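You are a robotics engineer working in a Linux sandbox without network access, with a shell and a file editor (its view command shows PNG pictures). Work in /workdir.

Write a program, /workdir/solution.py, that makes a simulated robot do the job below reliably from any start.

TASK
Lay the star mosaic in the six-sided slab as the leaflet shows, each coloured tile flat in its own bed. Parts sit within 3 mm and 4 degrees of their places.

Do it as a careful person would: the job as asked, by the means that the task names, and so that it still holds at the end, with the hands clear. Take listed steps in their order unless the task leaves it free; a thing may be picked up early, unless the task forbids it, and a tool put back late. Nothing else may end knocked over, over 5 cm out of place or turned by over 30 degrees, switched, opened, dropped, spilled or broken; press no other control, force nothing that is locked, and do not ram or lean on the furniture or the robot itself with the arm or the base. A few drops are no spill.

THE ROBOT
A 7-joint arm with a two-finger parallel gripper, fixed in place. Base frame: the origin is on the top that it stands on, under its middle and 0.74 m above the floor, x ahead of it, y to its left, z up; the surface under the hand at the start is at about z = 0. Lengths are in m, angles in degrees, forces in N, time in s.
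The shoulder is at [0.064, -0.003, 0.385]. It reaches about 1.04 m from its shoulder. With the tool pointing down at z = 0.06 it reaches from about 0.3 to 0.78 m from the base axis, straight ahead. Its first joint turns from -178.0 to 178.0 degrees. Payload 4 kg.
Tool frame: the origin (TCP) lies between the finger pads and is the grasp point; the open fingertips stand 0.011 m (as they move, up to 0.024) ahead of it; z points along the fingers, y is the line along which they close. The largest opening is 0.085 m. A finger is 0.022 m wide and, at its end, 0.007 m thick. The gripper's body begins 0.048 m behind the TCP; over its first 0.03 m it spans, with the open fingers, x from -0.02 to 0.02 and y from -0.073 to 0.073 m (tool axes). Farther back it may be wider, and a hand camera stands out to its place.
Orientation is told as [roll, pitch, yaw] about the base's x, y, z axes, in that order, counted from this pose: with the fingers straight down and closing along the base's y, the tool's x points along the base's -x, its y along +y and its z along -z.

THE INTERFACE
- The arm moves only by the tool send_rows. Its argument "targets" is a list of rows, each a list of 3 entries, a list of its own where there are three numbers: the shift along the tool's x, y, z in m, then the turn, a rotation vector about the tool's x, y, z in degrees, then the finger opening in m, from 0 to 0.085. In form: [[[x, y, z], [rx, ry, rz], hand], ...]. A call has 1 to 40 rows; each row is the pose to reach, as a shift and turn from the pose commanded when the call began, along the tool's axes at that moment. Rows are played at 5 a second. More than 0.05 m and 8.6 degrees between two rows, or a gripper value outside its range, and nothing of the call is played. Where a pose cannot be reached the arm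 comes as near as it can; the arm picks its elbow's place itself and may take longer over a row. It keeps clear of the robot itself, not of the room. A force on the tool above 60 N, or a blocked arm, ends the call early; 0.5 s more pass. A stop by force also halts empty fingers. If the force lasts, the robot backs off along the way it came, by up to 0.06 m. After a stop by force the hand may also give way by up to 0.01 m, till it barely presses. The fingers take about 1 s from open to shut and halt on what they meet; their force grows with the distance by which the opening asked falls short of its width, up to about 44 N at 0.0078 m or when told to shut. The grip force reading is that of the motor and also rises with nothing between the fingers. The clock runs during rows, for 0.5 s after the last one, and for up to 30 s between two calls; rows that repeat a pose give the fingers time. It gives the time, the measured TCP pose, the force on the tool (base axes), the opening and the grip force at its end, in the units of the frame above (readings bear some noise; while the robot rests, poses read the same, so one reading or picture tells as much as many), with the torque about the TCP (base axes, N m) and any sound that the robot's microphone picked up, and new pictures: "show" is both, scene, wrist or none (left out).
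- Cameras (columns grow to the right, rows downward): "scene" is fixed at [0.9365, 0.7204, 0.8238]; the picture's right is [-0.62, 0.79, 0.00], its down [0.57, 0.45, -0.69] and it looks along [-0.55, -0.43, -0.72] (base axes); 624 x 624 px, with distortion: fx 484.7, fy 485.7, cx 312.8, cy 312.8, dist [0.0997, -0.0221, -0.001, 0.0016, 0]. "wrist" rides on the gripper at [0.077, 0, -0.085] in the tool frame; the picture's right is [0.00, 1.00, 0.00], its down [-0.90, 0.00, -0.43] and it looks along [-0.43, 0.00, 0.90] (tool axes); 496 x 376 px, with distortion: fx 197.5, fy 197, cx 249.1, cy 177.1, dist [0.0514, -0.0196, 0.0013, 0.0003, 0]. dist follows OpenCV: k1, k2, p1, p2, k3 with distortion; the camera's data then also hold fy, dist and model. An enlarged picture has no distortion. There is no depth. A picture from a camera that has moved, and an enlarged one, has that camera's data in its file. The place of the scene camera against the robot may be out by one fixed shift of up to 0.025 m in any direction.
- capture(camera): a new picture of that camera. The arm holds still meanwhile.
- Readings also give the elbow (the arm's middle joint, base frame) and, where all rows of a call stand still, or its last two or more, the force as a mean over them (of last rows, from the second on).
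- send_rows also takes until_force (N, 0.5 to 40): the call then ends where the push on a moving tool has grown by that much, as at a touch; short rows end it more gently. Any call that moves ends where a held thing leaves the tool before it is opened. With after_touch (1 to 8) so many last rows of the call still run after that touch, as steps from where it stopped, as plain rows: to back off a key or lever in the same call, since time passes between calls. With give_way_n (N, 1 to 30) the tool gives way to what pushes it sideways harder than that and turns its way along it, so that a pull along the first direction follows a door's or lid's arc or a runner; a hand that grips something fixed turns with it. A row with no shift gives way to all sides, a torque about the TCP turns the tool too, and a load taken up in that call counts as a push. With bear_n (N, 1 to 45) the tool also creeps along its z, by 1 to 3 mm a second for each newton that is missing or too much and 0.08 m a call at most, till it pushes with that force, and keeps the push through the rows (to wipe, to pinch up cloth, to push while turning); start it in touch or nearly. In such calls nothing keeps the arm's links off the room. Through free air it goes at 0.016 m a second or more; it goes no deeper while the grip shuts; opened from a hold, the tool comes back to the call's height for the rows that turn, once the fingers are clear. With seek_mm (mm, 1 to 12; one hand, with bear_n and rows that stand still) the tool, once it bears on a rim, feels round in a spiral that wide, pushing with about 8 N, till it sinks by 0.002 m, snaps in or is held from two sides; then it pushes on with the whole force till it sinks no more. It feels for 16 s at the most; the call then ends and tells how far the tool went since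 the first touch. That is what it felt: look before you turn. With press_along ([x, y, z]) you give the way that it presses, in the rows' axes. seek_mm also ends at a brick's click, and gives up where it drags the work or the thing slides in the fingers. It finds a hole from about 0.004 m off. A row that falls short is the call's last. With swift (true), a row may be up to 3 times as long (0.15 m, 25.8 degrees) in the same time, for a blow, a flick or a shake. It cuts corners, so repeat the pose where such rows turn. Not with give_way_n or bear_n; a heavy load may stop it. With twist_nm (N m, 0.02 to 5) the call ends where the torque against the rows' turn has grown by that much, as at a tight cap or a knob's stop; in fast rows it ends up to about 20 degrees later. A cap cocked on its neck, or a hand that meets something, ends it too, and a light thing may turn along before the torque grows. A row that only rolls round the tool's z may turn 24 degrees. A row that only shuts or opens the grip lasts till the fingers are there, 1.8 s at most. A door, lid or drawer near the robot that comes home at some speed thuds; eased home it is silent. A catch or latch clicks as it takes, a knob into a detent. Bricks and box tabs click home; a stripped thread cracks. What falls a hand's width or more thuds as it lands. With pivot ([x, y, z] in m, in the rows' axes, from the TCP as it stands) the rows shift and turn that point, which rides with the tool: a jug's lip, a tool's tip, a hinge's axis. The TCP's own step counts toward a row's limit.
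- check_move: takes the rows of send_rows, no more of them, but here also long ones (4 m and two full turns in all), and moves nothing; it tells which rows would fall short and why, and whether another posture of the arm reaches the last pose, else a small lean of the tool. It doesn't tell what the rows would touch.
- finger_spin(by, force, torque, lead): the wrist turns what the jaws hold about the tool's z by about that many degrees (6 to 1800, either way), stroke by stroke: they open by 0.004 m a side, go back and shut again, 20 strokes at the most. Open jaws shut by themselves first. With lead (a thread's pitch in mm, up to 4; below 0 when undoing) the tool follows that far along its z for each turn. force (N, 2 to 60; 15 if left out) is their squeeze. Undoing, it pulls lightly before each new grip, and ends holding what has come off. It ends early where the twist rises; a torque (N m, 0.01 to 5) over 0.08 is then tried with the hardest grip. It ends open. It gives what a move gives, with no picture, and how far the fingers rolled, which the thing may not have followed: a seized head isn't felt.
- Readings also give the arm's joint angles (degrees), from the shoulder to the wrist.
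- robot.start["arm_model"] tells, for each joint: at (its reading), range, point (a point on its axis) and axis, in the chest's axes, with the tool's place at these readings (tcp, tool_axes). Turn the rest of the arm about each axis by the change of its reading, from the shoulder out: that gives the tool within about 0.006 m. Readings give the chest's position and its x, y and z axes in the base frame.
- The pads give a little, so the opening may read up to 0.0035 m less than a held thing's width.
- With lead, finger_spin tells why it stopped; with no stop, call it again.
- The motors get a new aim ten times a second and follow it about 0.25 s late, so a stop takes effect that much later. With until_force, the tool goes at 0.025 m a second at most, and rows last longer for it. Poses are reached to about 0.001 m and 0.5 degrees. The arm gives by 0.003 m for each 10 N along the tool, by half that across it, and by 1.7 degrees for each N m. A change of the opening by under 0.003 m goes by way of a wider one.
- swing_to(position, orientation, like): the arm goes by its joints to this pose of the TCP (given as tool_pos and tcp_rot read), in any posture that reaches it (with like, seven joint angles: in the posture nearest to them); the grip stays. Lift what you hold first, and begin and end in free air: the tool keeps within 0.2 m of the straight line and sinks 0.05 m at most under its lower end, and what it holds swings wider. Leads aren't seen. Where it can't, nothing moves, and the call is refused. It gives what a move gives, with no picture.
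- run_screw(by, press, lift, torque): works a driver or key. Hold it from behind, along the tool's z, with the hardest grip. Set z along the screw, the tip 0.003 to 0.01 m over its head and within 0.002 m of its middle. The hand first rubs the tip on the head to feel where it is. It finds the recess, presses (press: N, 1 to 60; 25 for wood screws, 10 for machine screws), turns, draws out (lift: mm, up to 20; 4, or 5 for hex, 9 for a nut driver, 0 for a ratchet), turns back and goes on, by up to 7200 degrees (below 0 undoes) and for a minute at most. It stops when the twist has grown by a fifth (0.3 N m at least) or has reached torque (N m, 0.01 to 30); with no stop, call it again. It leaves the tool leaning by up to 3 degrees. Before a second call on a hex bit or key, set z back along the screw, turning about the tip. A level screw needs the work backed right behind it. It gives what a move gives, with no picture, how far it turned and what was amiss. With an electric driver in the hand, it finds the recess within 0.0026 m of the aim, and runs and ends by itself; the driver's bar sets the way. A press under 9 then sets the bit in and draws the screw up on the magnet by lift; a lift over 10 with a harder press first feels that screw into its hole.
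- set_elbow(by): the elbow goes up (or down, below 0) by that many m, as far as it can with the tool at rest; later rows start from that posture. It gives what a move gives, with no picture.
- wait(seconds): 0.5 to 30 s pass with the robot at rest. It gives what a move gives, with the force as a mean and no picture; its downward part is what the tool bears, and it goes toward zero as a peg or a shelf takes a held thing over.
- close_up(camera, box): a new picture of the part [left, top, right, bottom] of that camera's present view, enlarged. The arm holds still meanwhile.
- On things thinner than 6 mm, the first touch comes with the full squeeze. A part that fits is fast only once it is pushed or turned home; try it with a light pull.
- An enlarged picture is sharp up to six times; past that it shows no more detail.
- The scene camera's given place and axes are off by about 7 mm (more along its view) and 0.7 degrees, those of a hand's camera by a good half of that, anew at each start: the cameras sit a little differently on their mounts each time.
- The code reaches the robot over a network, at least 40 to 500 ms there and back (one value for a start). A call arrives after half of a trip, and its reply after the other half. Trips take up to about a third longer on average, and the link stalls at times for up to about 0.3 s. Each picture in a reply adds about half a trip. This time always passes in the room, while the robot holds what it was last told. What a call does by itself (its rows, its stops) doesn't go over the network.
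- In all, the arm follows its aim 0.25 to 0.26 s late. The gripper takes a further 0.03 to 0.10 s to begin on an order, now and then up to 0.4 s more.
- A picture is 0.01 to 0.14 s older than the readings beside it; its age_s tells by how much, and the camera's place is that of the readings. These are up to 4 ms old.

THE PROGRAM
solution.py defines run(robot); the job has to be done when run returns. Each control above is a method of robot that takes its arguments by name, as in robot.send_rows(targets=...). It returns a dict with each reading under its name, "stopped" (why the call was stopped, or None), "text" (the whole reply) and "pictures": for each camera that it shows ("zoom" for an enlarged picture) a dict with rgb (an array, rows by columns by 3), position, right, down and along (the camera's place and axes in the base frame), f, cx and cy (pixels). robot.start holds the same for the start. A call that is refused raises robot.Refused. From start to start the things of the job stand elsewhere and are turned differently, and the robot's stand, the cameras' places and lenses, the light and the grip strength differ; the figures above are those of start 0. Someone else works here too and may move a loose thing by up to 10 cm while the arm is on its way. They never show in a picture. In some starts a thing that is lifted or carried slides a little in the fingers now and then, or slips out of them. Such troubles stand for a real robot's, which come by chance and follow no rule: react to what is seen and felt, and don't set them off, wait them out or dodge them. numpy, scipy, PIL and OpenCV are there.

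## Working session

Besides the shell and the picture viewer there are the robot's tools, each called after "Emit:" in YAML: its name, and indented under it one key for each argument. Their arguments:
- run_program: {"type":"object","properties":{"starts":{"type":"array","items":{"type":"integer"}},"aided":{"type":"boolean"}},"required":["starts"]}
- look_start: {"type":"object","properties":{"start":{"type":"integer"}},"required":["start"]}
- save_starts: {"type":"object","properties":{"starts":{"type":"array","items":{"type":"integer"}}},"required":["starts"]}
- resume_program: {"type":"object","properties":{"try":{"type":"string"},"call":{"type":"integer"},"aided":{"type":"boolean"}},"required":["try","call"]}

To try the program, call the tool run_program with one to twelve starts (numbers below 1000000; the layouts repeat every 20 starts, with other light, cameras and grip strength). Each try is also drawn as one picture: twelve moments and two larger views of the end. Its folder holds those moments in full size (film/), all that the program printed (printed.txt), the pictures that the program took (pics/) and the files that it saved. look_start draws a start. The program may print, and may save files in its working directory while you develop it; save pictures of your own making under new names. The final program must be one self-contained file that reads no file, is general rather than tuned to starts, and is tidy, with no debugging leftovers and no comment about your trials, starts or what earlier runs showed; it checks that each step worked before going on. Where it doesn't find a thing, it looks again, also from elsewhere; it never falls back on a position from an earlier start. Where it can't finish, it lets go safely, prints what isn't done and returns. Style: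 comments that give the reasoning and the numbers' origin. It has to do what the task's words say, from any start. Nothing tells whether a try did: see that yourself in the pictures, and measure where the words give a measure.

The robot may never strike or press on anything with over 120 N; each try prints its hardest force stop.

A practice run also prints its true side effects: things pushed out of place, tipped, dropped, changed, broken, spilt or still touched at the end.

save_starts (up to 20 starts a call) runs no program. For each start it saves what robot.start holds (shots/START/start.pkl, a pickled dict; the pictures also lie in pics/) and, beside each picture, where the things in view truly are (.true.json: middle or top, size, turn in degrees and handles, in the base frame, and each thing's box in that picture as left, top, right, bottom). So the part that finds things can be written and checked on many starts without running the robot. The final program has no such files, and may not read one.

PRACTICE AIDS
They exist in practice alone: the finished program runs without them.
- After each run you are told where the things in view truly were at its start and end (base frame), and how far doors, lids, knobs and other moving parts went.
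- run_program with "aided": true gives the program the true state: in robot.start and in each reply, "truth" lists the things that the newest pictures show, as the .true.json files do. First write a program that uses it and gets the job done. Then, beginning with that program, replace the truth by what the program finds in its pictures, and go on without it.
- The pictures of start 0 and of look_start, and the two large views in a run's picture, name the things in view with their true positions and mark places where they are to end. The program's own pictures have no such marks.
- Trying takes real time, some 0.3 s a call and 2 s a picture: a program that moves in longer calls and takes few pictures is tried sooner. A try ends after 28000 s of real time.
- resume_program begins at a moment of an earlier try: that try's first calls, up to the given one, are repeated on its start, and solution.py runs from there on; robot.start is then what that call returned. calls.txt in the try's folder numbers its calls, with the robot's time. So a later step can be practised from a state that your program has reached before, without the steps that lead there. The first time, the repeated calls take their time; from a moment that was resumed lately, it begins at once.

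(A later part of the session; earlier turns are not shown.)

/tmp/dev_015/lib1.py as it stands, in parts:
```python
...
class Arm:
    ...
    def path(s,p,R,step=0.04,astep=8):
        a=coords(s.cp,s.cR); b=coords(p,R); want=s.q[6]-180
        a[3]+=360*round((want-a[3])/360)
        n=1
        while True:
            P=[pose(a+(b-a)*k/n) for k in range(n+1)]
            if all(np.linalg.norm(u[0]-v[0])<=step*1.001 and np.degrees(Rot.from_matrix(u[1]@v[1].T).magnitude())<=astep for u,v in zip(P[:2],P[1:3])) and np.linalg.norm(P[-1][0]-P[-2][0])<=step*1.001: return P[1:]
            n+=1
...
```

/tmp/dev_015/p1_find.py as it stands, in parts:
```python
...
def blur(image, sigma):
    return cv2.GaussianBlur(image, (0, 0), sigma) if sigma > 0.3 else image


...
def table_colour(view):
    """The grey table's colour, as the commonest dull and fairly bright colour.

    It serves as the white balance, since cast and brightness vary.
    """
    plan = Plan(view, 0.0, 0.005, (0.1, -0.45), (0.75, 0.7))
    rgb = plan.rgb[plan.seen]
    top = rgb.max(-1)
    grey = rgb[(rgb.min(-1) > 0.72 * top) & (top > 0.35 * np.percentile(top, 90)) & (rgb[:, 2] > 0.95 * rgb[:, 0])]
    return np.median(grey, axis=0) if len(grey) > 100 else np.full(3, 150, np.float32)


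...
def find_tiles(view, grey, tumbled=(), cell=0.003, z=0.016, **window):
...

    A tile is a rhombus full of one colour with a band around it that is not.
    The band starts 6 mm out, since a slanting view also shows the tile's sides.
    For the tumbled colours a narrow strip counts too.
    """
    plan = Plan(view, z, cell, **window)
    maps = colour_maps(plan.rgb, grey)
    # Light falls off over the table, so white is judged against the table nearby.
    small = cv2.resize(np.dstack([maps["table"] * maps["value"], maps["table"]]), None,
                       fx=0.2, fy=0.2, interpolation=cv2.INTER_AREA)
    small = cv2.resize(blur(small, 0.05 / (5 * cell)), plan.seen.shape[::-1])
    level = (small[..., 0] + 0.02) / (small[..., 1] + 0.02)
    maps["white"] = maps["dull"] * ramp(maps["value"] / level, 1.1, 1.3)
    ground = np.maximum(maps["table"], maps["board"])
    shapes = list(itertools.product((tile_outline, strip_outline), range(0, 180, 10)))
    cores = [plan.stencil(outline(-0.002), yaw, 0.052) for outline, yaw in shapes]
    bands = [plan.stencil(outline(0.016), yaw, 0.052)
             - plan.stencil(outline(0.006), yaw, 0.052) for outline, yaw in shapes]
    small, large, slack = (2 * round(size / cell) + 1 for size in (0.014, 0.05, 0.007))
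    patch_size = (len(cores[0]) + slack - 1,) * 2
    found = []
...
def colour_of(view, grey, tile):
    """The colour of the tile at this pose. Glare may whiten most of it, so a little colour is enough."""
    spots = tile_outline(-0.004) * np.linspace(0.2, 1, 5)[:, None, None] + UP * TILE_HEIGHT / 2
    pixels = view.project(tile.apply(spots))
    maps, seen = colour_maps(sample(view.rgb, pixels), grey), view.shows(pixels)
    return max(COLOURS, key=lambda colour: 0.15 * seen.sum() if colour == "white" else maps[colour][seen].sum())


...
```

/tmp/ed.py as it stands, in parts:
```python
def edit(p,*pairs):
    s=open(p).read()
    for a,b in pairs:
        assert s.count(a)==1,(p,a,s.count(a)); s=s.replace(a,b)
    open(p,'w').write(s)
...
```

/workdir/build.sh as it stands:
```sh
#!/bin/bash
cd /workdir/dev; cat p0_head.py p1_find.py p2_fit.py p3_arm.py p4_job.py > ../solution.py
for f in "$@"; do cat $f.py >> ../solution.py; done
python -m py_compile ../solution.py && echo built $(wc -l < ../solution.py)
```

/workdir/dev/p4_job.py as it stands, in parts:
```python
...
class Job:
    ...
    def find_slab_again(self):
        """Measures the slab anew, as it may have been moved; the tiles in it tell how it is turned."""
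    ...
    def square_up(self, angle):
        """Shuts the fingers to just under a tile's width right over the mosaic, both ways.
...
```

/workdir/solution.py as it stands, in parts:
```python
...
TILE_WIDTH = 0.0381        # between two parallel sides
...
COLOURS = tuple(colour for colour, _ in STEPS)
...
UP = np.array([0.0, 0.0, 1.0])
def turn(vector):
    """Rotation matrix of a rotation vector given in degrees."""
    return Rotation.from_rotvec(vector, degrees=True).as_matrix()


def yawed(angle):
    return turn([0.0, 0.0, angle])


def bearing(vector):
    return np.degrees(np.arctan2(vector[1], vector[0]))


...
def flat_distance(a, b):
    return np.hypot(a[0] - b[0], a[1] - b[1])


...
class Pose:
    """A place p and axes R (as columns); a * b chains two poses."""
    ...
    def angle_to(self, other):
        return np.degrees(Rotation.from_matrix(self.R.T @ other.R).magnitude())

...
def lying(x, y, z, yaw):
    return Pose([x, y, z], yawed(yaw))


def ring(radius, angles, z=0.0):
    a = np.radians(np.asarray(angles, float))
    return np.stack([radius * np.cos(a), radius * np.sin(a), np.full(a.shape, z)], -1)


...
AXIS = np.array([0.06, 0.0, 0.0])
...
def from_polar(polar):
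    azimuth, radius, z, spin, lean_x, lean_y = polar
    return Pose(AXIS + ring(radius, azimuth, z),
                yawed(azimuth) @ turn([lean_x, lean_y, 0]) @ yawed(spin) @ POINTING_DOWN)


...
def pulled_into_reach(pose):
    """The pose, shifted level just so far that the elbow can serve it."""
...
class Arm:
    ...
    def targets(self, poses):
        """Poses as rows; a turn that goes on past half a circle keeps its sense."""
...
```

```bash
cd /workdir && sed -n 1,380p dev/p4_job.py
```

```text
# --------------------------------------------------------------- the cameras
class Eyes:
    """Takes pictures; those of the hand camera come corrected for its mount."""

    def __init__(self, arm):
        self.arm, self.robot = arm, arm.robot
        self.lens = View(self.robot.start["pictures"]["wrist"])
        self.stated = arm.pose.inverse() * self.lens.pose
        self.mount = Pose([0, 0, 0])
        self.grey = table_colour(self.lens)

    @property
    def camera(self):
        """The hand camera's pose in the tool's axes."""
        return self.stated * self.mount

    def hand(self):
        return [self.arm.pose.apply(solid) for solid in hand_outline(self.arm.gap)]

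    def hand_view(self, picture):
        """The camera's place is taken from the tool's: the picture's own is off by a
        millimetre that does not turn with the hand, so no mount would account for it."""
        return View(dict(picture, position=self.arm.pose.apply(self.stated.p)), self.mount)

    def scene(self):
        return View(self.robot.capture(camera="scene")["pictures"]["scene"])

    def wide(self):
        return self.hand_view(self.robot.capture(camera="wrist")["pictures"]["wrist"]).cover(self.hand())

    def zoom(self, point, radius):
        """An enlarged picture of a level disc, two tiles thick, round the point."""
        size = np.array(self.lens.covered.shape[::-1])
        disc = np.concatenate([ring(radius, range(0, 360, 30), z) for z in (-TILE_HEIGHT, TILE_HEIGHT)])
        pixels = self.lens.project(point + disc, self.arm.pose * self.camera)
        low, high = np.clip([pixels.min(0), pixels.max(0)], 0, size)
        if pixels.min() <= -1e4 or (high - low).min() < 30:
            low, high = (0, 0), size
        reply = self.robot.close_up(camera="wrist", box=[int(edge) for edge in (*low, *high)])
        return self.hand_view(reply["pictures"]["zoom"])


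# ------------------------------------------------------------------- the job
CARRY_HEIGHT = 0.08        # of the TCP: a held tile passes 2 cm over the mosaic and cannot fall far
ABOVE_LEAFLET = LEAFLET_HEIGHT + 0.065
LOOK_BACK = 0.03           # the last look at a tile is taken this far before the grasp
HOVER = 0.022              # and the last look at a bed this far above the release
FINGER_ROOM = 0.0008       # kept between fingertips and the tiles already laid
LONGEST_DROP = 0.009       # above the bed's floor; the dividers' slopes guide the fall
GOOD_TILE_FIT, GOOD_SLAB_FIT = 0.7, 0.55      # shares of edges; wrong poses stay far below

Sighting = namedtuple("Sighting", "score colour pose")
# A grasp serves to lay a tile in its bed, to move it to a better spot, or to turn it over.
Grasp = namedtuple("Grasp", "pose side use")
LAY, MOVE, TURN = "lay", "move", "turn"


class Job:
    def __init__(self, robot):
        self.robot = robot
        self.arm = Arm(robot)
        self.eyes = Eyes(self.arm)
        self.leaflet = self.slab = None
        self.scene_error = np.zeros(3)
        self.sightings = []
        self.laid = {}             # bearing of a bed: colour of the tile in it
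        self.held = None           # the held tile's pose in the tool's axes
        self.tumbled = set()       # colours of which a tile may have landed any way up
        self.failed = []           # tool poses that did not work for the present bed

    # .................................................................. moving
    def leaflet_room(self, poses, opening=OPEN):
        if self.leaflet is None:
            return np.inf
        hand = hand_shape(opening)
        balls = np.concatenate([part for pose in poses for part in (
            np.column_stack([pose.apply(hand[:, :3]), hand[:, 3]]), forearm_shape(pose))])
        return (leaflet_gap(balls[:, :3], self.leaflet) - balls[:, 3]).min()

    def way_to(self, goal, then=()):
        """The lowest rows to the goal that clear the leaflet and that the arm can follow."""
        start = self.arm.pose
        if np.linalg.norm(goal.p - start.p) < 0.02 and goal.angle_to(start) < 22:
            rows = straight(start, goal)
            return rows if self.arm.can_follow(rows + list(then)) else None
        wanted = min(0.03, self.leaflet_room([start, goal]) - 0.004)
        heights = (CARRY_HEIGHT, 0.14, 0.22) if self.leaflet else ()
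        for height in (*heights, ABOVE_LEAFLET):
            routes = (self.arm.route(goal, height, timing) for timing in (1, 3, 1 / 3))
            rows = next((rows for rows in routes if self.leaflet_room(rows) >= wanted), None)
            if rows and self.arm.can_follow(rows + list(then)):
                return rows
        return None

    def go(self, goal, opening=None, then=()):
        """Travels to the goal; two rows at rest let the arm settle for a picture."""
        if self.arm.wrist_inverted and self.leaflet and not self.held:
            # The swing is small where the wrist is nearly straight, and safe away from the leaflet.
            away = np.clip(bearing(self.leaflet.p - AXIS) - 100, -80, 0)
            rows = self.way_to(from_polar([away, 0.33, 0.16, to_polar(self.arm.pose)[3], 0, 0]))
            if rows and self.arm.follow(rows):
                self.arm.right_wrist()
        self.arm.raise_elbow()
        rows = self.way_to(goal, then)
        return rows is not None and self.arm.follow(rows + [goal] * 2, opening)

    def view_from_above(self, point, distance, spin_change=0):
        """Brings the camera over the point, as squarely as reach and leaflet allow."""
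        azimuth, wanted = bearing(point - AXIS), self.arm.spin + spin_change
        options = itertools.product(range(-60, 61, 10), [self.arm.spin, *range(-330, -29, 30)])
        tries = 0
        for lean, spin in sorted(options, key=lambda o: 8 * abs(o[0]) + abs(o[1] - wanted)):
            axes = from_polar([azimuth, 0, 0, spin, 0, lean]).R
            pose = Pose(point - axes @ (self.eyes.camera.p + distance * UP), axes)
            if (in_reach(pose) and lowest_point(pose, OPEN) > 0.045
                    and self.leaflet_room([pose]) > 0.04):
                if self.go(pose, OPEN):
                    return True
                tries += 1
                if tries == 4:
                    break
        return False

    # ............................................................... the table
    def stand_aside(self, azimuth):
        """Raises the arm at this bearing, which leaves the rest of the table in the fixed camera's view."""
        return self.go(from_polar([azimuth, 0.4, ABOVE_LEAFLET, -160, 0, 0]), OPEN)

    def survey(self):
        """Finds leaflet, slab and tiles, with the arm in other places while it hides them."""
        scenes, leaflets, slabs = [View(self.robot.start["pictures"]["scene"])], [], []
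        for azimuth in (-50, 55, -95, 0):
            if self.stand_aside(azimuth):
                scenes.append(self.eyes.scene())
            for scene in scenes[len(slabs):]:
                leaflets.append(find_leaflet(scene, table_colour(scene)))
                slabs.append(find_slab(scene, table_colour(scene)))
            leaflet, slab = best_of(leaflets), best_of(slabs)
            if leaflet[0] > 0.66 and slab[0] > 0.6:
                break
        if leaflet[0] < 0.57 or slab[0] < 0.4:
            return False
        self.leaflet = leaflet[1]
        if not self.calibrate(slab[1].p):
            return False
        # The slab shows how far off the fixed camera is. It may have been moved before or
        # after it was measured, so it is looked at once more and the smaller error counts.
        self.stand_aside(azimuth)
        scenes.append(self.eyes.scene())
        _, again = find_slab(scenes[-1], table_colour(scenes[-1]))
        self.scene_error = min(slab[1].p - self.slab.p, again.p - self.slab.p, key=np.linalg.norm)
        self.leaflet = self.leaflet.shifted(-self.scene_error)
        # The slab has six equal corners; the mosaic is laid as the leaflet's reader sees it.
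        self.slab = lying(*self.slab.p, self.leaflet.yaw + wrap(self.slab.yaw - self.leaflet.yaw, 60))
        for scene in scenes:
            self.note_tiles(scene, table_colour(scene), self.scene_error)
        return True

    def calibrate(self, middle):
        """Measures the hand camera's mount and the slab together.

        Spinning the hand shows the camera's shift, a second height its tilt, and
        a step to each side its twist.
        """
        views, slabs = [], []
        for z, spin, aside in ((0.19, -180, 0), (0.19, -180, -0.08), (0.19, -180, 0.08),
                               (0.085, -270, 0), (0.085, -180, 0), (0.085, -90, 0)):
            pose = above(middle, z, spin, aside)
            if self.leaflet_room([pose]) < 0.04 or not self.go(pose, OPEN):
                continue
            if not views:
                self.eyes.grey = table_colour(self.eyes.wide())
            view = self.eyes.zoom(middle, 0.14 if views else 0.2).cover(self.eyes.hand())
            _, rough = find_slab(view, self.eyes.grey, low=middle - 0.25, high=middle + 0.25)
            if slabs:
                rough = lying(*rough.p, slabs[0].yaw + wrap(rough.yaw - slabs[0].yaw, 60))
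            share, slab = fit_slab(view, self.eyes.grey, rough, 0.008, [9, 9, 9, 0.3, 0.3, 9])
            if share > GOOD_SLAB_FIT:
                if slabs and flat_distance(slab.p, slabs[-1].p) > 0.025:
                    return self.calibrate(slab.p * [1, 1, 0])      # it was moved meanwhile
                views.append(view)
                slabs.append(slab)
                middle = slab.p * [1, 1, 0]
        if len(views) < 4:
            return False
        share, self.eyes.mount, self.slab = calibrate(views, self.eyes.grey, slabs)
        return share > GOOD_SLAB_FIT

    def is_laid(self, colour, tile):
        return any(laid == colour and flat_distance(tile.p, bed_pose(self.slab, angle).p) < 0.025
                   for angle, laid in self.laid.items())

    def note_tiles(self, view, grey, error=0.0, **options):
        """Adds the loose tiles in a picture to the sightings, and returns them."""
        found = []
        for score, colour, pose, grounded in find_tiles(view, grey, self.tumbled, **options):
            pose = pose.shifted(-error)
            sight = np.linspace(view.pose.p - error, pose.p, 150)
            on_slab = flat_distance(pose.p, self.slab.p) < SLAB_RADIUS
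            # The leaflet's drawings are tiles too, and so are those in their beds.
            if leaflet_gap(sight, self.leaflet).min() > 0.025 and not self.is_laid(colour, pose):
                found.append(Sighting(score + 0.5 * (grounded or on_slab), colour, pose))
        self.sightings = found + [old for old in self.sightings if not any(
            new.colour == old.colour and flat_distance(old.pose.p, new.pose.p) < 0.04 for new in found)]
        return found

    def searches(self):
        """Each step looks for tiles anew: with the fixed camera, then with the hand's."""
        yield
        for azimuth in (-70, 70, -35, 35, 0, -105, 100):
            if self.stand_aside(azimuth):
                scene = self.eyes.scene()
                self.note_tiles(scene, table_colour(scene), self.scene_error)
                self.note_tiles(self.eyes.wide(), self.eyes.grey)
                yield

    def tiles_near(self, place, distance=0.22, spin_change=0):
        """The loose tiles that the hand camera sees from this far above a place."""
        if not self.view_from_above(place, distance, spin_change):
            return []
        found = self.note_tiles(self.eyes.wide(), self.eyes.grey, cell=0.002, low=place - 0.2, high=place + 0.2)
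        return [sighting for sighting in found if sighting.score > 0.6]

    def look_for(self, colour, place, *viewpoint):
        """The rough pose of the tile of this colour that is nearest to the place, if any is near."""
        found = [sighting for sighting in self.tiles_near(place, *viewpoint) if sighting.colour == colour]
        nearest = min(found, key=lambda s: flat_distance(s.pose.p, place), default=None)
        self.sightings = [s for s in self.sightings if s is not nearest]
        return nearest and nearest.pose

    def candidates(self, colour):
        """Rough poses of tiles of this colour, each just seen by the hand camera."""
        for _ in self.searches():
            while any(sighting.colour == colour for sighting in self.sightings):
                guess = max((s for s in self.sightings if s.colour == colour), key=lambda s: s.score)
                self.sightings = [s for s in self.sightings if s is not guess]
                place = guess.pose.p
                # A tile may have been moved by 10 cm, perhaps to where the fingers hide it.
                tile = (self.look_for(colour, place)
                        or self.look_for(colour, place, 0.32, 180 if self.arm.spin < -180 else -180))
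                if tile and flat_distance(tile.p, place) > 0.05:
                    # Only from straight above does its unknown height not falsify its place.
                    tile = self.look_for(colour, tile.p) or tile
                if tile:
                    yield tile

    def laid_tiles(self):
        return [bed_pose(self.slab, angle) for angle in self.laid]

    def held_tile(self):
        """The solid, if any, that the held tile hides in a picture."""
        return [tile_corners(self.arm.pose * self.held, 0.004)] if self.held else []

    def slab_view(self):
        """An enlarged picture of the slab, with what the hand and the tiles hide marked."""
        solids = self.eyes.hand() + self.held_tile() + [tile_corners(tile, 0.003) for tile in self.laid_tiles()]
        return self.eyes.zoom(self.slab.p + SLAB_HEIGHT * UP, 0.125).cover(solids)

    def slab_in_place(self):
        """From close over a bed, too little of the rim shows to measure it, but enough to check it."""
        share, slab = fit_slab(self.slab_view(), self.eyes.grey, self.slab, 0.0015)
        # Shifted by a whole bed, it still matches in up to 0.55 of its edges.
        return share > 0.7 and flat_distance(slab.p, self.slab.p) < 0.0015

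    def find_slab_again(self):
        """Measures the slab anew, as it may have been moved; the tiles in it tell how it is turned."""
        for z, spin in ((0.13, -180), (0.22, -90), (0.22, -270)):
            if not self.go(above(self.slab.p, z, spin)):
                continue
            view, last = self.eyes.wide().cover(self.held_tile()), self.slab
            score, rough = find_slab(view, self.eyes.grey, low=last.p - 0.28, high=last.p + 0.28)

            def merit(slab):
                # It takes more than two tiles to make a turn by a whole corner credible.
                return (sum(colour_of(view, self.eyes.grey, bed_pose(slab, angle)) == colour
                            for angle, colour in self.laid.items()) - abs(wrap(slab.yaw - last.yaw)) / 25)

            self.slab = max((lying(*rough.p, rough.yaw + 60 * k) for k in range(6)), key=merit)
            share, self.slab = fit_slab(self.slab_view(), self.eyes.grey, self.slab, 0.008)
            if score > 0.4 and share > GOOD_SLAB_FIT:
                return True
            self.slab = last
        return False

    # .................................................................. picking
    def finger_floor(self, angle):
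        """The height that the fingertips must stay above at this bed."""
        bed = bed_pose(self.slab, angle)
        # The middles of beds that share a side are 43 mm apart, of others 75 or more.
        crowded = any(flat_distance(bed.p, tile.p) < 0.06 for tile in self.laid_tiles())
        return (MOSAIC_TOP if crowded else SLAB_HEIGHT) + FINGER_ROOM

    def leans(self, angle):
        """How the hand may lean at a bed, least first. Only by the robot's stand does it need much."""
        most = 20 if flat_distance(bed_pose(self.slab, angle).p, AXIS) > 0.18 else 35
        return sorted(range(-most, most + 1, 5), key=abs)

    def has_failed(self, pose):
        return any(flat_distance(pose.p, old.p) < 0.015 and pose.angle_to(old) < 8 for old in self.failed)

    def release_poses(self, angle, held):
        """Tool poses in reach that let a tile, held like this, go level over the bed."""
        bed, poses = bed_pose(self.slab, angle), []
        for flip in (0, 180):
            pose = bed * lying(0, 0, 0, flip) * held.inverse()
            drop = max(0.0003, self.finger_floor(angle) - lowest_point(pose, TILE_WIDTH))
            pose = pose.shifted(drop * UP)
            if (drop < LONGEST_DROP and pose.tilt < max(self.leans(angle)) + 7 and in_reach(pose)
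                    and self.leaflet_room([pose]) > 0.02 and not self.has_failed(pose)):
                poses.append(pose)
        return poses

    def hand_fits(self, pose, tile, openings, others):
        """Whether the hand, at each opening, clears leaflet, table, slab and these other tiles."""
        balls = np.concatenate([hand_shape(opening) for opening in openings])
        points, radii = pose.apply(balls[:, :3]), balls[:, 3]
        gaps = [prism_gap(points, self.slab, (30, 90, 150), SLAB_RADIUS * np.sqrt(3) / 2, SLAB_HEIGHT)]
        gaps += [prism_gap(points, other, (60, 120), TILE_WIDTH / 2, TILE_HEIGHT / 2)
                 for other in others if flat_distance(other.p, tile.p) > 0.025]
        return ((np.min([points[:, 2], *gaps], 0) - radii * 1.3).min() > 0.0005
                and self.leaflet_room([pose, backed_off(pose, LOOK_BACK)], max(openings)) > 0.02)

    def grasps(self, tile, angle, uses):
        """Ways to take the tile for one of these uses, best first.

        To be laid it is held just as the bed allows. A tile at the edge of reach
        is gripped any way that works, set down nearer and taken again.
        """
        depth = 0.005 if self.finger_floor(angle) > MOSAIC_TOP else 0.008
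        options = [(abs(pitch), side, pitch, depth + min(abs(pitch), 20) * 1e-4, LAY)
                   for side in (60, 120) for pitch in self.leans(angle)]
        options += [(0, side, -45, 0.011, TURN) for side in (60, 120)]
        options += [(40 + abs(pitch) / 2 + 25 * (side == 0) + 2000 * (0.01 - deep), side, pitch, deep, MOVE)
                    for side in (60, 120, 0) for pitch in range(-60, 61, 10) for deep in (0.01, 0.006, 0.003)]
        ranked = []
        for cost, side, pitch, deep, use in options:
            grip = grip_on(side, pitch, deep)
            if use not in uses or use == LAY and not self.release_poses(angle, grip.inverse()):
                continue
            for flip in (0, 180):
                pose = tile * lying(0, 0, 0, flip) * grip
                if in_reach(pose) and in_reach(backed_off(pose, LOOK_BACK)) and not self.has_failed(pose):
                    travel = abs(to_polar(pose)[3] - self.arm.spin) / 40
                    ranked.append((cost + travel, Grasp(pose, side, use)))
        ranked.sort(key=lambda item: item[0])
        # Sightings are rough and some are false, so in the end the fingers feel their way.
        for others in ([s.pose for s in self.sightings], []):
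            for _, grasp in ranked:
                openings = (approach_opening(grasp), approach_opening(grasp) - 0.016)
                if self.hand_fits(grasp.pose, tile, openings, others + self.laid_tiles()):
                    yield grasp

    def in_bed(self, tile, angle):
        bed = bed_pose(self.slab, angle)
        return flat_distance(tile.p, bed.p) < 0.012 and abs(wrap(tile.yaw - bed.yaw, 180)) < 20

    def fit_lying(self, fit, rough):
        """(Share of edges that agree, pose) of a tile that lies on whatever is at this place."""
        beyond = flat_distance(rough.p, self.slab.p) - SLAB_RADIUS
        supports = [0.0, BOARD_HEIGHT] if beyond > -0.005 else []
        if beyond < 0.01:
            supports.append(SLAB_HEIGHT)
        beds = [bed_pose(self.slab, angle) for _, angle in BEDS if self.in_bed(rough, angle)]
        if beds:
            # A wide search would take the brass round a bed for part of its tile, which has 1 mm of play.
            share, tile = best_of([fit.fit(beds[0].shifted(shift), 0.001, FLAT)
                                   for shift in ring(0.0008, range(0, 360, 45))])
            if share > 0.85:
                return share, tile
            supports.append(BED_FLOOR)
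        if any(flat_distance(rough.p, tile.p) < 0.05 for tile in self.laid_tiles()):
            supports.append(MOSAIC_TOP)
        levels = [support + TILE_HEIGHT / 2 for support in supports]
        # A tile that rests on the edge of a board leans by 7 to 20 degrees.
        middle = fit.at_height(rough, np.mean(levels)).p
        guesses = [rough] + [Pose(middle, turn(ring(13, hinge)) @ yawed(rough.yaw)) for hinge in range(0, 360, 60)]
        return fit.best(guesses, levels)

    def measure_tile(self, colour, rough, face_up):
        """The tile's exact pose from a close look, or None if it is not there."""
```

```bash
cd /workdir && sed -n 380,729p dev/p4_job.py; cat dev/devtail.py | head -120
```

```text
        """The tile's exact pose from a close look, or None if it is not there."""
        fit = TileFit(self.eyes.zoom(rough.p, 0.05), colour, self.eyes.grey, face_up=face_up)
        share, tile = self.fit_lying(fit, rough)
        return tile.shifted(max(TILE_HEIGHT / 2 - tile.p[2], 0) * UP) if share > GOOD_TILE_FIT else None

    def inspect(self, colour, rough):
        """Sees from above which way up a tile is; gives its pose and what may be done with it."""
        if not self.view_from_above(rough.p, 0.16):
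            return rough, (MOVE,)
        fit = TileFit(self.eyes.zoom(rough.p, 0.055), colour, self.eyes.grey)
        share, tile = self.fit_lying(fit, rough)
        if share < 0.85:
            # On its side a tile shows its top wall, 11 mm to one side of its middle.
            on_edge = [lying(*rough.p[:2], TILE_WIDTH / 2, rough.yaw + yaw)
                       * Pose([shift * np.sign(slope), 0, 0], turn([90, 0, 0]) @ yawed(slope))
                       for yaw in (0, -15, 15) for slope in (-30, 30) for shift in (0, -0.008)]
            # Or it leans steeply on the slab or on another tile.
            propped = [Pose(rough.p * [1, 1, 0] + height * UP, turn(ring(tilt, rough.yaw + hinge)) @ yawed(rough.yaw))
                       for tilt, height in ((30, 0.02), (50, 0.02), (35, 0.032)) for hinge in range(30, 390, 60)]
            share, tile = best_of([(share, tile)] + [fit.fit(guess) for guess in on_edge + propped])
        if share < GOOD_TILE_FIT:
            return rough, (MOVE,)
        if tile.tilt > 60:
            self.topple(tile)
            return tile, ()
        sight = tile.inverse().apply(fit.view.pose.p)
        if np.hypot(*sight[:2]) > 0.4 * sight[2]:
            return tile, (MOVE,)       # seen aslant, the two chamfers cannot be told apart
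        return tile, (TURN if shows_its_back(fit.view, tile) else LAY, MOVE)

    def topple(self, tile):
        """Tips over a tile that stands on its side, with a light push of the shut fingers."""
        normal = bearing(tile.R[:, 2])
        # It is to fall towards the middle of the table, yet not on the slab.
        pushes = sorted(ring(1.0, [normal, normal + 180]),
                        key=lambda push: abs(flat_distance(tile.p + 0.05 * push, self.slab.p) - 0.22))
        for push, lean, flip in itertools.product(pushes, (0, 20, -20, 40, -40), (0, 180)):
            axes = turn(lean * push) @ yawed(bearing(push) + flip) @ POINTING_DOWN
            end = backed_off(Pose(tile.p + 0.008 * UP, axes), tip_lead(SHUT))
            start = end.shifted(-0.03 * push)
            if (in_reach(start) and in_reach(end) and self.leaflet_room([start, end]) > 0.02
                    and self.go(start.shifted(0.03 * UP), SHUT)):
                if self.arm.feel(start):
                    self.arm.feel(end)
                self.arm.line(self.arm.pose.shifted(0.03 * UP))
                return

    def holding(self):
        """The pads read up to 3.5 mm under a thing's width; empty ones shut fully."""
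        if self.arm.gap < TILE_WIDTH - 0.006:
            self.held = None
        return self.held is not None

    def take(self, colour, tile, angle, uses):
        """Picks the tile up; gives the grasp used, or None."""
        measured = False
        for _ in range(5):
            for grasp in itertools.islice(self.grasps(tile, angle, uses), 25):
                over = backed_off(grasp.pose, LOOK_BACK)
                aimed = (measured and np.linalg.norm(over.p - self.arm.pose.p) < 0.012
                         and over.angle_to(self.arm.pose) < 9)
                if self.go(over, approach_opening(grasp), straight(over, grasp.pose, 0.01)):
                    break
                self.failed.append(grasp.pose)
            else:
                return None
            if aimed:
                return grasp if self.close_on(tile, grasp) else None
            tile, measured = self.measure_tile(colour, tile, TURN not in uses), True
            if tile is None:
                return None
        return None

    def close_on(self, tile, grasp):
        """Feels down to the grasp, shuts the fingers and lifts; true if the tile came along."""
        if self.arm.feel(grasp.pose):
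            self.arm.settle(grasp.pose)
        if np.linalg.norm(self.arm.pose.p - grasp.pose.p) < 0.003:
            self.arm.grip(SHUT)
            if abs(self.arm.gap - (TILE_WIDTH if grasp.side else TILE_LENGTH)) < 0.005:
                # The fingers centre and square the tile; only its place along them may be off.
                self.held = grasp.pose.inverse() * tile
                self.held.p += (grasp.pose.p - self.arm.pose.p) @ grasp.pose.R * [1, 0, 1]
            else:
                self.arm.grip(approach_opening(grasp))
        self.arm.line(backed_off(self.arm.pose, LOOK_BACK).shifted(0.006 * UP), step=0.015)
        if not self.holding():
            self.failed.append(grasp.pose)
        return self.holding()

    # .................................................................. placing
    def measure_held(self, colour):
        """Measures the tile in the fingers, where it may have slid or swung."""
        tool = self.arm.pose
        fit = TileFit(self.eyes.zoom((tool * self.held).p, 0.05), colour, self.eyes.grey)
        guesses = [tool * self.held]
        for swing, slide in itertools.product((0, 15, -15, 30, -30), (0.003, -0.003)):
            guesses.append(tool * Pose(self.held.p + slide * UP, turn([0, swing, 0]) @ self.held.R))
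        share, tile = fit.best(guesses, [guesses[0].p[2]])
        if share > GOOD_TILE_FIT:
            self.held = tool.inverse() * tile
        return share > GOOD_TILE_FIT

    def let_go(self, wider=0.008):
        """Opens only so far that the tile is free, and rises clear of it."""
        self.arm.grip(min(self.arm.gap + wider, OPEN))
        self.held = None
        self.arm.line(self.arm.pose.shifted(0.025 * UP), step=0.015)

    def lay(self, colour, angle):
        """Carries the held tile to its bed and lets it in; false if the hold does not suit."""
        measured = False
        for _ in range(5):
            poses = self.release_poses(angle, self.held)
            if not poses:
                return False

            def effort(pose):
                # With the camera towards the slab's middle, more of the rim is in view.
                outward = (pose.p - self.slab.p)[:2] @ pose.R[:2, 0]
                return abs(to_polar(pose)[3] - self.arm.spin) + (0 if measured else 1500 * outward)

            release = min(poses, key=effort)
            hover = release.shifted(HOVER * UP)
            if measured and flat_distance(hover.p, self.arm.pose.p) < 0.008 and hover.angle_to(self.arm.pose) < 6:
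                break
            arrived = self.go(hover)
            if not self.holding() or arrived and not self.measure_held(colour):
                return False
            if not arrived:
                self.failed.append(release)
                continue
            measured = measured or self.slab_in_place() or self.find_slab_again()
            if not measured or not self.holding():
                return False
        else:
            return False
        # It is aimed in free air, 4 mm short, and then goes down till it is there or touches.
        self.arm.line(hover)
        if self.holding() and self.arm.feel(release.shifted(0.004 * UP)):
            self.arm.settle(release.shifted(0.004 * UP))
            if self.holding() and self.arm.feel(release, 3.0):
                self.arm.settle(release)
        if self.holding() and self.arm.pose.p[2] > release.p[2] + 0.006:
            self.arm.line(hover)       # something lies in the bed
            return False
        self.let_go()
        return True

    def free_spots(self):
        """Places in easy reach where the fixed camera sees only bare table, or only board."""
        scene = self.eyes.scene()
        plan = Plan(scene, 0.004, 0.005)
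        maps = colour_maps(plan.rgb, table_colour(scene))
        disc, surround = (plan.stencil(ring(radius, range(0, 360, 20)), 0, radius) for radius in (0.06, 0.12))
        inland = mean_under(maps["table"] + maps["board"], surround)       # low near the table's edge
        spots = []
        for ground, height in (("table", 0.0), ("board", BOARD_HEIGHT)):
            bare = (0.6 * mean_under(maps[ground], disc) + 0.4 * inland)[::4, ::4]
            for point, share in zip(plan.points[::4, ::4][bare > 0.6], bare[bare > 0.6]):
                point = (point - self.scene_error) * [1, 1, 0] + height * UP
                if (0.3 < flat_distance(point, AXIS) < 0.6 and leaflet_gap(point, self.leaflet) > 0.12
                        and flat_distance(point, self.slab.p) > SLAB_RADIUS + 0.07
                        and all(flat_distance(point, s.pose.p) > 0.09 for s in self.sightings)):
                    spots.append((flat_distance(point, self.arm.pose.p) + 3 * (1 - share), point))
        chosen = []
        for _, point in sorted(spots, key=lambda spot: spot[0]):
            if all(flat_distance(point, other) > 0.08 for other in chosen):
                chosen.append(point)
        return chosen[:5]

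    def set_down(self, turn_over=False):
        """Puts the held tile on a free spot, from where it can be taken afresh.

        To be turned over, it was gripped with the hand leaning 45 degrees one way.
        With the hand at 65 the other way it stands 20 past upright, and topples.
        """
        held = self.held
        stance = held.inverse()
        if turn_over:
            stance = Pose([0, 0, 0], POINTING_DOWN @ turn([0, 65, 0])) * Pose(-held.p)
        # Where the fingertips reach below the tile, it has to fall the rest.
        openings = (self.arm.gap, min(self.arm.gap + (0.03 if turn_over else 0.008), OPEN))
        stance = stance.shifted(-min(tile_corners(stance * held)[:, 2].min(),
                                     lowest_point(stance, self.arm.gap) - 0.001) * UP)
        others = [sighting.pose for sighting in self.sightings] + self.laid_tiles()
        for spot in self.free_spots():
            poses = [pose for pose in (lying(*spot, yaw) * stance for yaw in range(0, 360, 15))
                     if in_reach(pose) and in_reach(pose.shifted(0.03 * UP)) and self.leaflet_room([pose]) > 0.04
                     and self.hand_fits(pose, pose * held, openings, others)]
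            # With its wrist at half reach the arm has room to spare at every joint.
            poses.sort(key=lambda pose: np.abs(to_polar(pose) - to_polar(self.arm.pose))[3:].sum()
                       + 2000 * abs(flat_distance(wrist_of(pose), AXIS) - 0.48))
            for pose in poses[:3]:
                over = pose.shifted(0.03 * UP)
                if self.holding() and self.go(over, then=straight(over, pose, 0.01)):
                    # A touch ends the descent, at the latest 4 mm under the height expected.
                    self.arm.feel(pose.shifted(-0.004 * UP), 3.0)
                    if self.arm.pose.p[2] < pose.p[2] + 0.012:
                        return self.let_go(openings[1] - openings[0])
                    self.arm.line(over)
                    break
        if self.holding():
            self.arm.feel(self.arm.pose.shifted(-self.arm.pose.p[2] * UP), 3.0)
            self.let_go()

    # ................................................................. checking
    def hover_over(self, angle, sides, opening):
        """Brings the open fingers over a bed, across one of these sides of its tile.

        Gives the pose in which, at this opening, their tips are level with the mosaic's top.
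        """
        for pitch in self.leans(angle):
            poses = [pose for side in sides
                     for pose in self.release_poses(angle, grip_on(side, pitch, 0.005).inverse())]
            for pose in sorted(poses, key=lambda pose: abs(to_polar(pose)[3] - self.arm.spin)):
                pose = pose.shifted((MOSAIC_TOP - lowest_point(pose, opening)) * UP)
                if self.go(pose.shifted(HOVER * UP), TILE_WIDTH + 0.024):
                    return pose
        return None

    def seated(self, colour, angle):
        """Looks at the tile in a bed and pats it with the shut fingers.

        Its top is at the mosaic's height only if it lies flat on the bed's floor;
        where it rides on a divider, the fingertips meet it some 3 mm higher.
        """
        pose = self.hover_over(angle, (60, 120), SHUT)
        if pose is None or colour_of(self.eyes.wide(), self.eyes.grey, bed_pose(self.slab, angle)) != colour:
            return False
        self.arm.grip(SHUT)
        if self.arm.feel(pose.shifted(0.004 * UP), 3.0):
            self.arm.line(pose.shifted(-0.003 * UP), step=0.001, until_force=3.0)
        rise = lowest_point(self.arm.pose, SHUT) - MOSAIC_TOP
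        self.arm.line(pose.shifted(HOVER * UP))
        return abs(rise) < 0.0013

    def square_up(self, angle):
        """Shuts the fingers to just under a tile's width right over the mosaic, both ways.

        That slides a tile which rides on a divider into its bed, and passes over
        one that is already down.
        """
        for side in (60, 120):
            pose = self.hover_over(angle, [side], TILE_WIDTH)
            if pose:
                low = pose.shifted(FINGER_ROOM * UP)
                if self.arm.feel(low) and self.arm.settle(low):
                    self.arm.grip(TILE_WIDTH - 0.002)
                    self.arm.grip(0.05)
                self.arm.line(pose.shifted(HOVER * UP))

    def is_done(self, colour, angle):
        """Checks a bed. If its tile is not in place, the slab is measured anew and the tile squared up."""
        if self.seated(colour, angle):
            return True
        self.find_slab_again()
        self.square_up(angle)
        return self.seated(colour, angle)

    # ................................................................ the steps
    def expect(self, colour, place, urgency=2.0):
        """Notes a tile that was handled and left about here, any way up; real sightings score under 2."""
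        self.sightings.append(Sighting(urgency, colour, lying(*place[:2], TILE_HEIGHT / 2, 0)))
        self.tumbled.add(colour)

    def clear_bed(self, colour, angle):
        """Looks for loose tiles in the way at a bed. One of its own colour comes next; others are put aside."""
        place = bed_pose(self.slab, angle).p
        for stray in self.tiles_near(place):
            if flat_distance(stray.pose.p, place) > 0.06:
                continue
            if stray.colour == colour:
                self.expect(colour, stray.pose.p, 3.0)
                continue
            tile, uses = self.inspect(stray.colour, stray.pose)
            if uses and self.take(stray.colour, tile, angle, (MOVE,)):
                self.set_down()
                self.expect(stray.colour, self.arm.pose.p)

    def fill(self, colour, angle):
        """Gets a tile of the colour into the bed, however often it has to be taken."""
        self.failed = []
        for tile in itertools.islice(self.candidates(colour), 14):
            tile, uses = self.inspect(colour, tile) if colour in self.tumbled else (tile, (LAY, MOVE))
            if self.is_laid(colour, tile):
                continue
            if self.in_bed(tile, angle) and LAY in uses and self.is_done(colour, angle):
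                return True
            grasp = self.take(colour, tile, angle, uses)
            if grasp and grasp.use == LAY and self.lay(colour, angle) and self.is_done(colour, angle):
                return True
            kept = self.holding()
            if kept:
                self.set_down(grasp.use == TURN)
            # Set down or slipped, it lies about under the hand, and comes next.
            self.expect(colour, self.arm.pose.apply(0.04 * UP) if grasp else tile.p)
            if kept and grasp.use == LAY:
                self.clear_bed(colour, angle)
        return False

    def work(self):
        """Lays the tiles in the leaflet's order, then checks each again and mends what is amiss."""
        for _ in range(3):
            for colour, angle in BEDS:
                if angle not in self.laid and self.fill(colour, angle):
                    self.laid[angle] = colour
            self.find_slab_again()
            for colour, angle in BEDS:
                if angle in self.laid and not self.is_done(colour, angle):
                    del self.laid[angle]
                    self.expect(colour, bed_pose(self.slab, angle).p)
            if len(self.laid) == len(BEDS):
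                break

    def withdraw(self):
        if self.holding():
            self.set_down()
        polar = to_polar(self.arm.pose)
        self.go(from_polar([polar[0], 0.4, ABOVE_LEAFLET, np.clip(polar[3], *SPIN_RANGE), 0, 0]), OPEN)


def above(point, z, spin, aside=0.0):
    """The upright hand over a point, or so far to its left, as nearly as reach allows."""
    radius = flat_distance(point, AXIS)
    return pulled_into_reach(from_polar([bearing(point - AXIS) + np.degrees(aside / radius), radius, z, spin, 0, 0]))


def approach_opening(grasp):
    """9 mm of room on each side of a tile's width; all there is for its length."""
    return TILE_WIDTH + 0.018 if grasp.side else OPEN


def lowest_point(pose, opening):
    balls = hand_shape(opening)
    return (pose.apply(balls[:, :3])[:, 2] - balls[:, 3]).min()


def run(robot):
    job = Job(robot)
    try:
        if job.survey():
            job.work()
        else:
            print("The slab or the leaflet was not found.")
    except robot.Refused as refusal:
        print("The robot refused a call:", refusal)
    job.withdraw()
    missing = [colour for colour, angle in BEDS if angle not in job.laid]
    print("Not laid: " + ", ".join(missing) if missing else "All twelve tiles lie in their beds.")


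# ---- development logging
import pickle, time as _time, traceback
_out = open('out.txt', 'w', buffering=1); _depth = [0]; _job = [None]; _truth = {}; _npic = [0]; _pics = []
def _log(*a): _out.write('  ' * _depth[0] + ' '.join(map(str, a)) + '\n')
def _f(x):
    if isinstance(x, Pose): return '<%.1f %.1f %.1f y%.1f t%.1f>' % (*(x.p * 1000), x.yaw, x.tilt)
    if isinstance(x, (float, np.floating)): return '%.3f' % x
    if isinstance(x, np.ndarray): return str(x.round(3))
    if isinstance(x, (tuple, list)): return '(' + ','.join(map(_f, x[:4])) + ')'
    if isinstance(x, (str, int, bool, np.bool_)) or x is None: return str(x)
    return '.'
def _near(p):
    T = [t for t in _truth.get('now') or [] if t['name'].endswith(('tile', 'slab'))]
    if not T: return ''
    t = min(T, key=lambda t: np.linalg.norm(np.array(t['centre']) - p.p))
    return '[err %s y%.1f tilt%s %s]' % (((p.p - t['centre']) * 1000).round(1), wrap(p.yaw - t['yaw'], 60), t['tilt'], t['name'][:6])
def _wrap(owner, name, before=False, args=True, extra=None):
    fn = getattr(owner, name) if owner else globals()[name]
    def w(*a, **k):
        if before: _log(name, *([_f(x) for x in a[1:]] if args else []), '@%.0f' % _job[0].arm.reply['time'])
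        _depth[0] += 1
        try: r = fn(*a, **k)
        finally: _depth[0] -= 1
        _log('=' if before else name, *([_f(x) for x in a[1:]] if args and not before else []), '->', _f(r), extra(a, r) if extra else '')
        return r
    if owner: setattr(owner, name, w)
    else: globals()[name] = w
for n in 'survey calibrate fill take close_on lay set_down seated square_up find_slab_again inspect topple clear_bed'.split(): _wrap(Job, n, True)
_wrap(Job, 'go', args=False, extra=lambda a, r: '%s j%s sunk%.2f' % (to_polar(a[1]).round(2).tolist(), np.round(a[0].arm.reply['joint angles']).astype(int).tolist(), sum(elbow_circle(a[0].arm.pose)[:2])[2] - a[0].arm.reply['elbow'][2]))
_wrap(Job, 'measure_held', args=False, extra=lambda a, r: _f(a[0].held))
_wrap(Job, 'note_tiles', args=False, extra=lambda a, r: '#%d n=%d' % (_npic[0], len(r)))
_f0 = _f
def _f(x): return '%s%.2f(%.0f,%.0f)' % (x.colour[0], x.score, *x.pose.p[:2] * 1000) if isinstance(x, Sighting) else _f0(x)
_wrap(TileFit, 'best', args=False, extra=lambda a, r: '#%d ' % _npic[0] + _near(r[1]))
_wrap(None, 'fit_slab', args=False, extra=lambda a, r: '#%d ' % _npic[0] + _near(r[1]))
_wrap(None, 'calibrate', args=False, extra=lambda a, r: '%s %s' % (Rotation.from_matrix(r[1].R).as_rotvec(degrees=True).round(2), _near(r[2])))
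_wrap(None, 'find_leaflet', args=False); _wrap(None, 'find_slab', args=False)
_wrap(None, 'colour_of', args=False)
_line = Arm.line
def _line2(self, goal, opening=None, step=0.04, **k):
    r = _line(self, goal, opening, step, **k)
    if step == 0.001: _log('PAT rise %.1f' % (1000 * (lowest_point(self.pose, SHUT) - MOSAIC_TOP)), self.reply['force'], _near(self.pose.shifted(-0.03 * UP)))
    return r
Arm.line = _line2
_wrap(Arm, 'feel', args=False, extra=lambda a, r: 'err %s F%s' % (((a[0].pose.p - a[1].p) * 1000).round(1), a[0].reply['force']))
_wrap(Arm, 'right_wrist', extra=lambda a, r: np.round(a[0].reply['joint angles']))
_wrap(None, 'shows_its_back', args=False, extra=lambda a, r: _near(a[1]))
_wrap(Arm, 'grip', extra=lambda a, r: a[0].gap)
class _Robot:
    def __init__(self, r): self.r, self.start, self.Refused = r, r.start, r.Refused
    def __getattr__(self, n):
        def call(**k):
            r = getattr(self.r, n)(**k)
            if r.get('pictures'):
                _npic[0] += 1; _truth['now'] = r.get('truth'); j = _job[0]
                pic = dict(list(r['pictures'].values())[0]); pic['rgb'] = cv2.imencode('.png', np.asarray(pic['rgb'], np.uint8))[1]
                pickle.dump(dict(n=_npic[0], pic=pic, truth=r.get('truth'), tool=(j.arm.pose.p, j.arm.pose.R), gap=j.arm.gap, mount=(j.eyes.mount.p, j.eyes.mount.R), campos=j.arm.pose.apply(j.eyes.stated.p), grey=j.eyes.grey, laid=dict(j.laid), slab=j.slab and (j.slab.p, j.slab.R), held=j.held and (j.held.p, j.held.R)), _pk); _pk.flush()
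            if n == 'set_elbow': _log('ELBOW', k, np.round(r['joint angles']).astype(int), r['time'] - _job[0].arm.reply['time'])
            if r.get('stopped'): _log('STOPPED', r['stopped'][:70], r.get('force'))
            if n == 'check_move' and 'short' in r['text']: _log('CHECK', r['text'][:140].replace('\n', ' '))
            elif n == 'send_rows':
                for line in r['text'].split('\n'):
                    if any(w in line for w in ('sound', 'short', 'heard')): _log('NOTE', line[:160])
            return r
        return call
_pk = open('log.pkl', 'wb')
_init = Job.__init__
def _init2(self, r): _job[0] = self; _init(self, r)
Job.__init__ = _init2
_run = run
def run(robot):
    t0 = _time.time(); c0 = _time.process_time()
    try: _run(_Robot(robot))
    except Exception: _log(traceback.format_exc()); print(traceback.format_exc()[-900:])
    print('sim time %.0f real %.0f cpu %.0f pictures %d' % (_job[0].arm.reply['time'], _time.time() - t0, _time.process_time() - c0, _npic[0]))
```

```bash
cd /workdir && ./build.sh && (python -m pyflakes solution.py 2>&1 | head; python -m pycodestyle --max-line-length=120 solution.py 2>&1 | head -20); awk 'length>115{print FILENAME": "FNR": "length}' dev/p*.py; python - <<'E'
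import ast,re
src=open('solution.py').read(); t=ast.parse(src)
names=set()
for n in ast.walk(t):
    if isinstance(n,(ast.FunctionDef,ast.ClassDef)): names.add(n.name)
for n in t.body:
    if isinstance(n,ast.Assign):
        for x in ast.walk(n.targets[0]):
            if isinstance(x,ast.Name): names.add(x.id)
for n in sorted(names):
    if len(re.findall(r'\b'+n+r'\b',src))<2: print('unused',n)
for f in ast.walk(t):
    if isinstance(f,ast.FunctionDef):
        st={x.id for x in ast.walk(f) if isinstance(x,ast.Name) and isinstance(x.ctx,ast.Store)}|{a.arg for a in f.args.args}
        ld={x.id for x in ast.walk(f) if isinstance(x,ast.Name) and isinstance(x.ctx,ast.Load)}
        u=st-ld-{'_','self'}
        if u: print(f.name,u)
attrs_s={x.attr for x in ast.walk(t) if isinstance(x,ast.Attribute) and isinstance(x.ctx,ast.Store)}
attrs_l={x.attr for x in ast.walk(t) if isinstance(x,ast.Attribute) and isinstance(x.ctx,ast.Load)}
print(attrs_s-attrs_l)
E
cat /tmp/ed.py; ls runs | tail -5; ls runs/$(ls runs | tail -1); head -30 runs/$(ls runs | tail -1)/calls.txt
```

```text
built 1699
python3.13: No module named pyflakes
python3.13: No module named pycodestyle
dev/p4_job.py: 397: 118
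dev/p4_job.py: 705: 117
unused __mul__
set()

def edit(p,*pairs):
    s=open(p).read()
    for a,b in pairs:
        assert s.count(a)==1,(p,a,s.count(a)); s=s.replace(a,b)
    open(p,'w').write(s)
def between(p,a,b,new):
    s=open(p).read(); i=s.index(a); j=s.index(b,i); open(p,'w').write(s[:i]+new+s[j:])
016_start159
017_start141
017_start142
017_start144
017_start145
calls.txt
film
film.png
log.pkl
out.txt
pics
printed.txt
solution.py
1 1.5 s check_move
2 6.6 s send_rows
3 9.5 s send_rows
4 9.7 s capture
5 17.9 s check_move
6 21.4 s send_rows
7 21.6 s capture
8 21.9 s close_up
9 22.4 s check_move
10 24.1 s send_rows
11 24.3 s close_up
12 24.9 s check_move
13 26.7 s send_rows
14 26.9 s close_up
15 27.4 s check_move
16 31.3 s send_rows
17 31.5 s close_up
18 32.3 s check_move
19 35.8 s send_rows
20 36.0 s close_up
21 37.0 s check_move
22 40.5 s send_rows
23 40.6 s close_up
24 41.7 s check_move
25 46.6 s send_rows
26 47.4 s send_rows
27 47.6 s capture
28 58.0 s check_move
29 62.7 s send_rows
30 62.8 s capture
```

```bash
cd /workdir && cp -r dev /tmp/dev_017 && python - <<'E'
import sys; sys.path.insert(0,'/tmp')
from ed import *
edit('dev/p1_find.py',
('''    small = cv2.resize(np.dstack([maps["table"] * maps["value"], maps["table"]]), None,
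                       fx=0.2, fy=0.2, interpolation=cv2.INTER_AREA)
    small = cv2.resize(blur(small, 0.05 / (5 * cell)), plan.seen.shape[::-1])
    level = (small[..., 0] + 0.02) / (small[..., 1] + 0.02)
''','''    coarse = cv2.resize(np.dstack([maps["table"] * maps["value"], maps["table"]]), None,
                        fx=0.2, fy=0.2, interpolation=cv2.INTER_AREA)
    nearby = cv2.resize(blur(coarse, 0.05 / (5 * cell)), plan.seen.shape[::-1])
    level = (nearby[..., 0] + 0.02) / (nearby[..., 1] + 0.02)
'''),
('''    grey = rgb[(rgb.min(-1) > 0.72 * top) & (top > 0.35 * np.percentile(top, 90)) & (rgb[:, 2] > 0.95 * rgb[:, 0])]
''','''    dull, bright = rgb.min(-1) > 0.72 * top, top > 0.35 * np.percentile(top, 90)
    grey = rgb[dull & bright & (rgb[:, 2] > 0.95 * rgb[:, 0])]      # the last rules out pale wood
'''),
('''    return max(COLOURS, key=lambda colour: 0.15 * seen.sum() if colour == "white" else maps[colour][seen].sum())
''','''    maps["white"] = np.full(seen.shape, 0.15)
    return max(COLOURS, key=lambda colour: maps[colour][seen].sum())
'''))
edit('dev/p4_job.py',
('''            propped = [Pose(rough.p * [1, 1, 0] + height * UP, turn(ring(tilt, rough.yaw + hinge)) @ yawed(rough.yaw))
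                       for tilt''','''            propped = [lying(*rough.p[:2], height, rough.yaw) * Pose([0, 0, 0], turn(ring(tilt, hinge)))
                       for tilt'''),
('''    radius = flat_distance(point, AXIS)
    return pulled_into_reach(from_polar([bearing(point - AXIS) + np.degrees(aside / radius), radius, z, spin, 0, 0]))
''','''    radius = flat_distance(point, AXIS)
    azimuth = bearing(point - AXIS) + np.degrees(aside / radius)
    return pulled_into_reach(from_polar([azimuth, radius, z, spin, 0, 0]))
'''),
('''        if self.arm.gap < TILE_WIDTH - 0.006:
            self.held = None
''','''        if self.held and self.arm.gap < TILE_WIDTH - 0.006:
            print("A tile slipped out of the fingers and will be looked for again.")
            self.held = None
'''),
('''            return True
        self.find_slab_again()
        self.square_up(angle)
''','''            return True
        print(f"The {colour} tile is not flat in its bed and will be squared up.")
        self.find_slab_again()
        self.square_up(angle)
'''))
E
./build.sh && python - <<'E'
import numpy as np, sys
sys.path.insert(0,'/workdir')
import solution as s
r=s.lying(.3,.2,.007,37)
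for tilt,h,hinge in ((30,.02,90),(50,.02,210)):
    a=s.Pose(r.p*[1,1,0]+h*s.UP, s.turn(s.ring(tilt,r.yaw+hinge))@s.yawed(r.yaw))
    b=s.lying(*r.p[:2],h,r.yaw)*s.Pose([0,0,0],s.turn(s.ring(tilt,hinge)))
    print(np.abs(a.p-b.p).max(), a.angle_to(b))
E
grep -n -i -E "start[0-9]|trial|layout|debug|TODO|truth|pickle|open\(" solution.py; tail -20 solution.py
```

```text
built 1704
0.0 5.680986029646966e-15
0.0 1.35448123208233e-14
506:        trial = nudged(pose, x)
507:        return np.concatenate([m.misses(trial) for m in marks]), weights
682:            trial_mount, trial_slab = unpack(x)
683:            return np.concatenate([m.misses(trial_slab, m.view.stated * trial_mount) for m in marks]), weights
    return TILE_WIDTH + 0.018 if grasp.side else OPEN


def lowest_point(pose, opening):
    balls = hand_shape(opening)
    return (pose.apply(balls[:, :3])[:, 2] - balls[:, 3]).min()


def run(robot):
    job = Job(robot)
    try:
        if job.survey():
            job.work()
        else:
            print("The slab or the leaflet was not found.")
    except robot.Refused as refusal:
        print("The robot refused a call:", refusal)
    job.withdraw()
    missing = [colour for colour, angle in BEDS if angle not in job.laid]
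    print("Not laid: " + ", ".join(missing) if missing else "All twelve tiles lie in their beds.")
```

```bash
cd /workdir && sed -i 's/trial_mount/new_mount/g; s/trial_slab/new_slab/g; s/\btrial\b/moved/g' dev/p2_fit.py && ./build.sh && grep -n -E "new_mount|moved = |misses\(moved" solution.py && md5sum solution.py
```

```text
built 1704
506:        moved = nudged(pose, x)
507:        return np.concatenate([m.misses(moved) for m in marks]), weights
682:            new_mount, new_slab = unpack(x)
683:            return np.concatenate([m.misses(new_slab, m.view.stated * new_mount) for m in marks]), weights
ab73e00356d4b24ca7583ee507411464  solution.py
```

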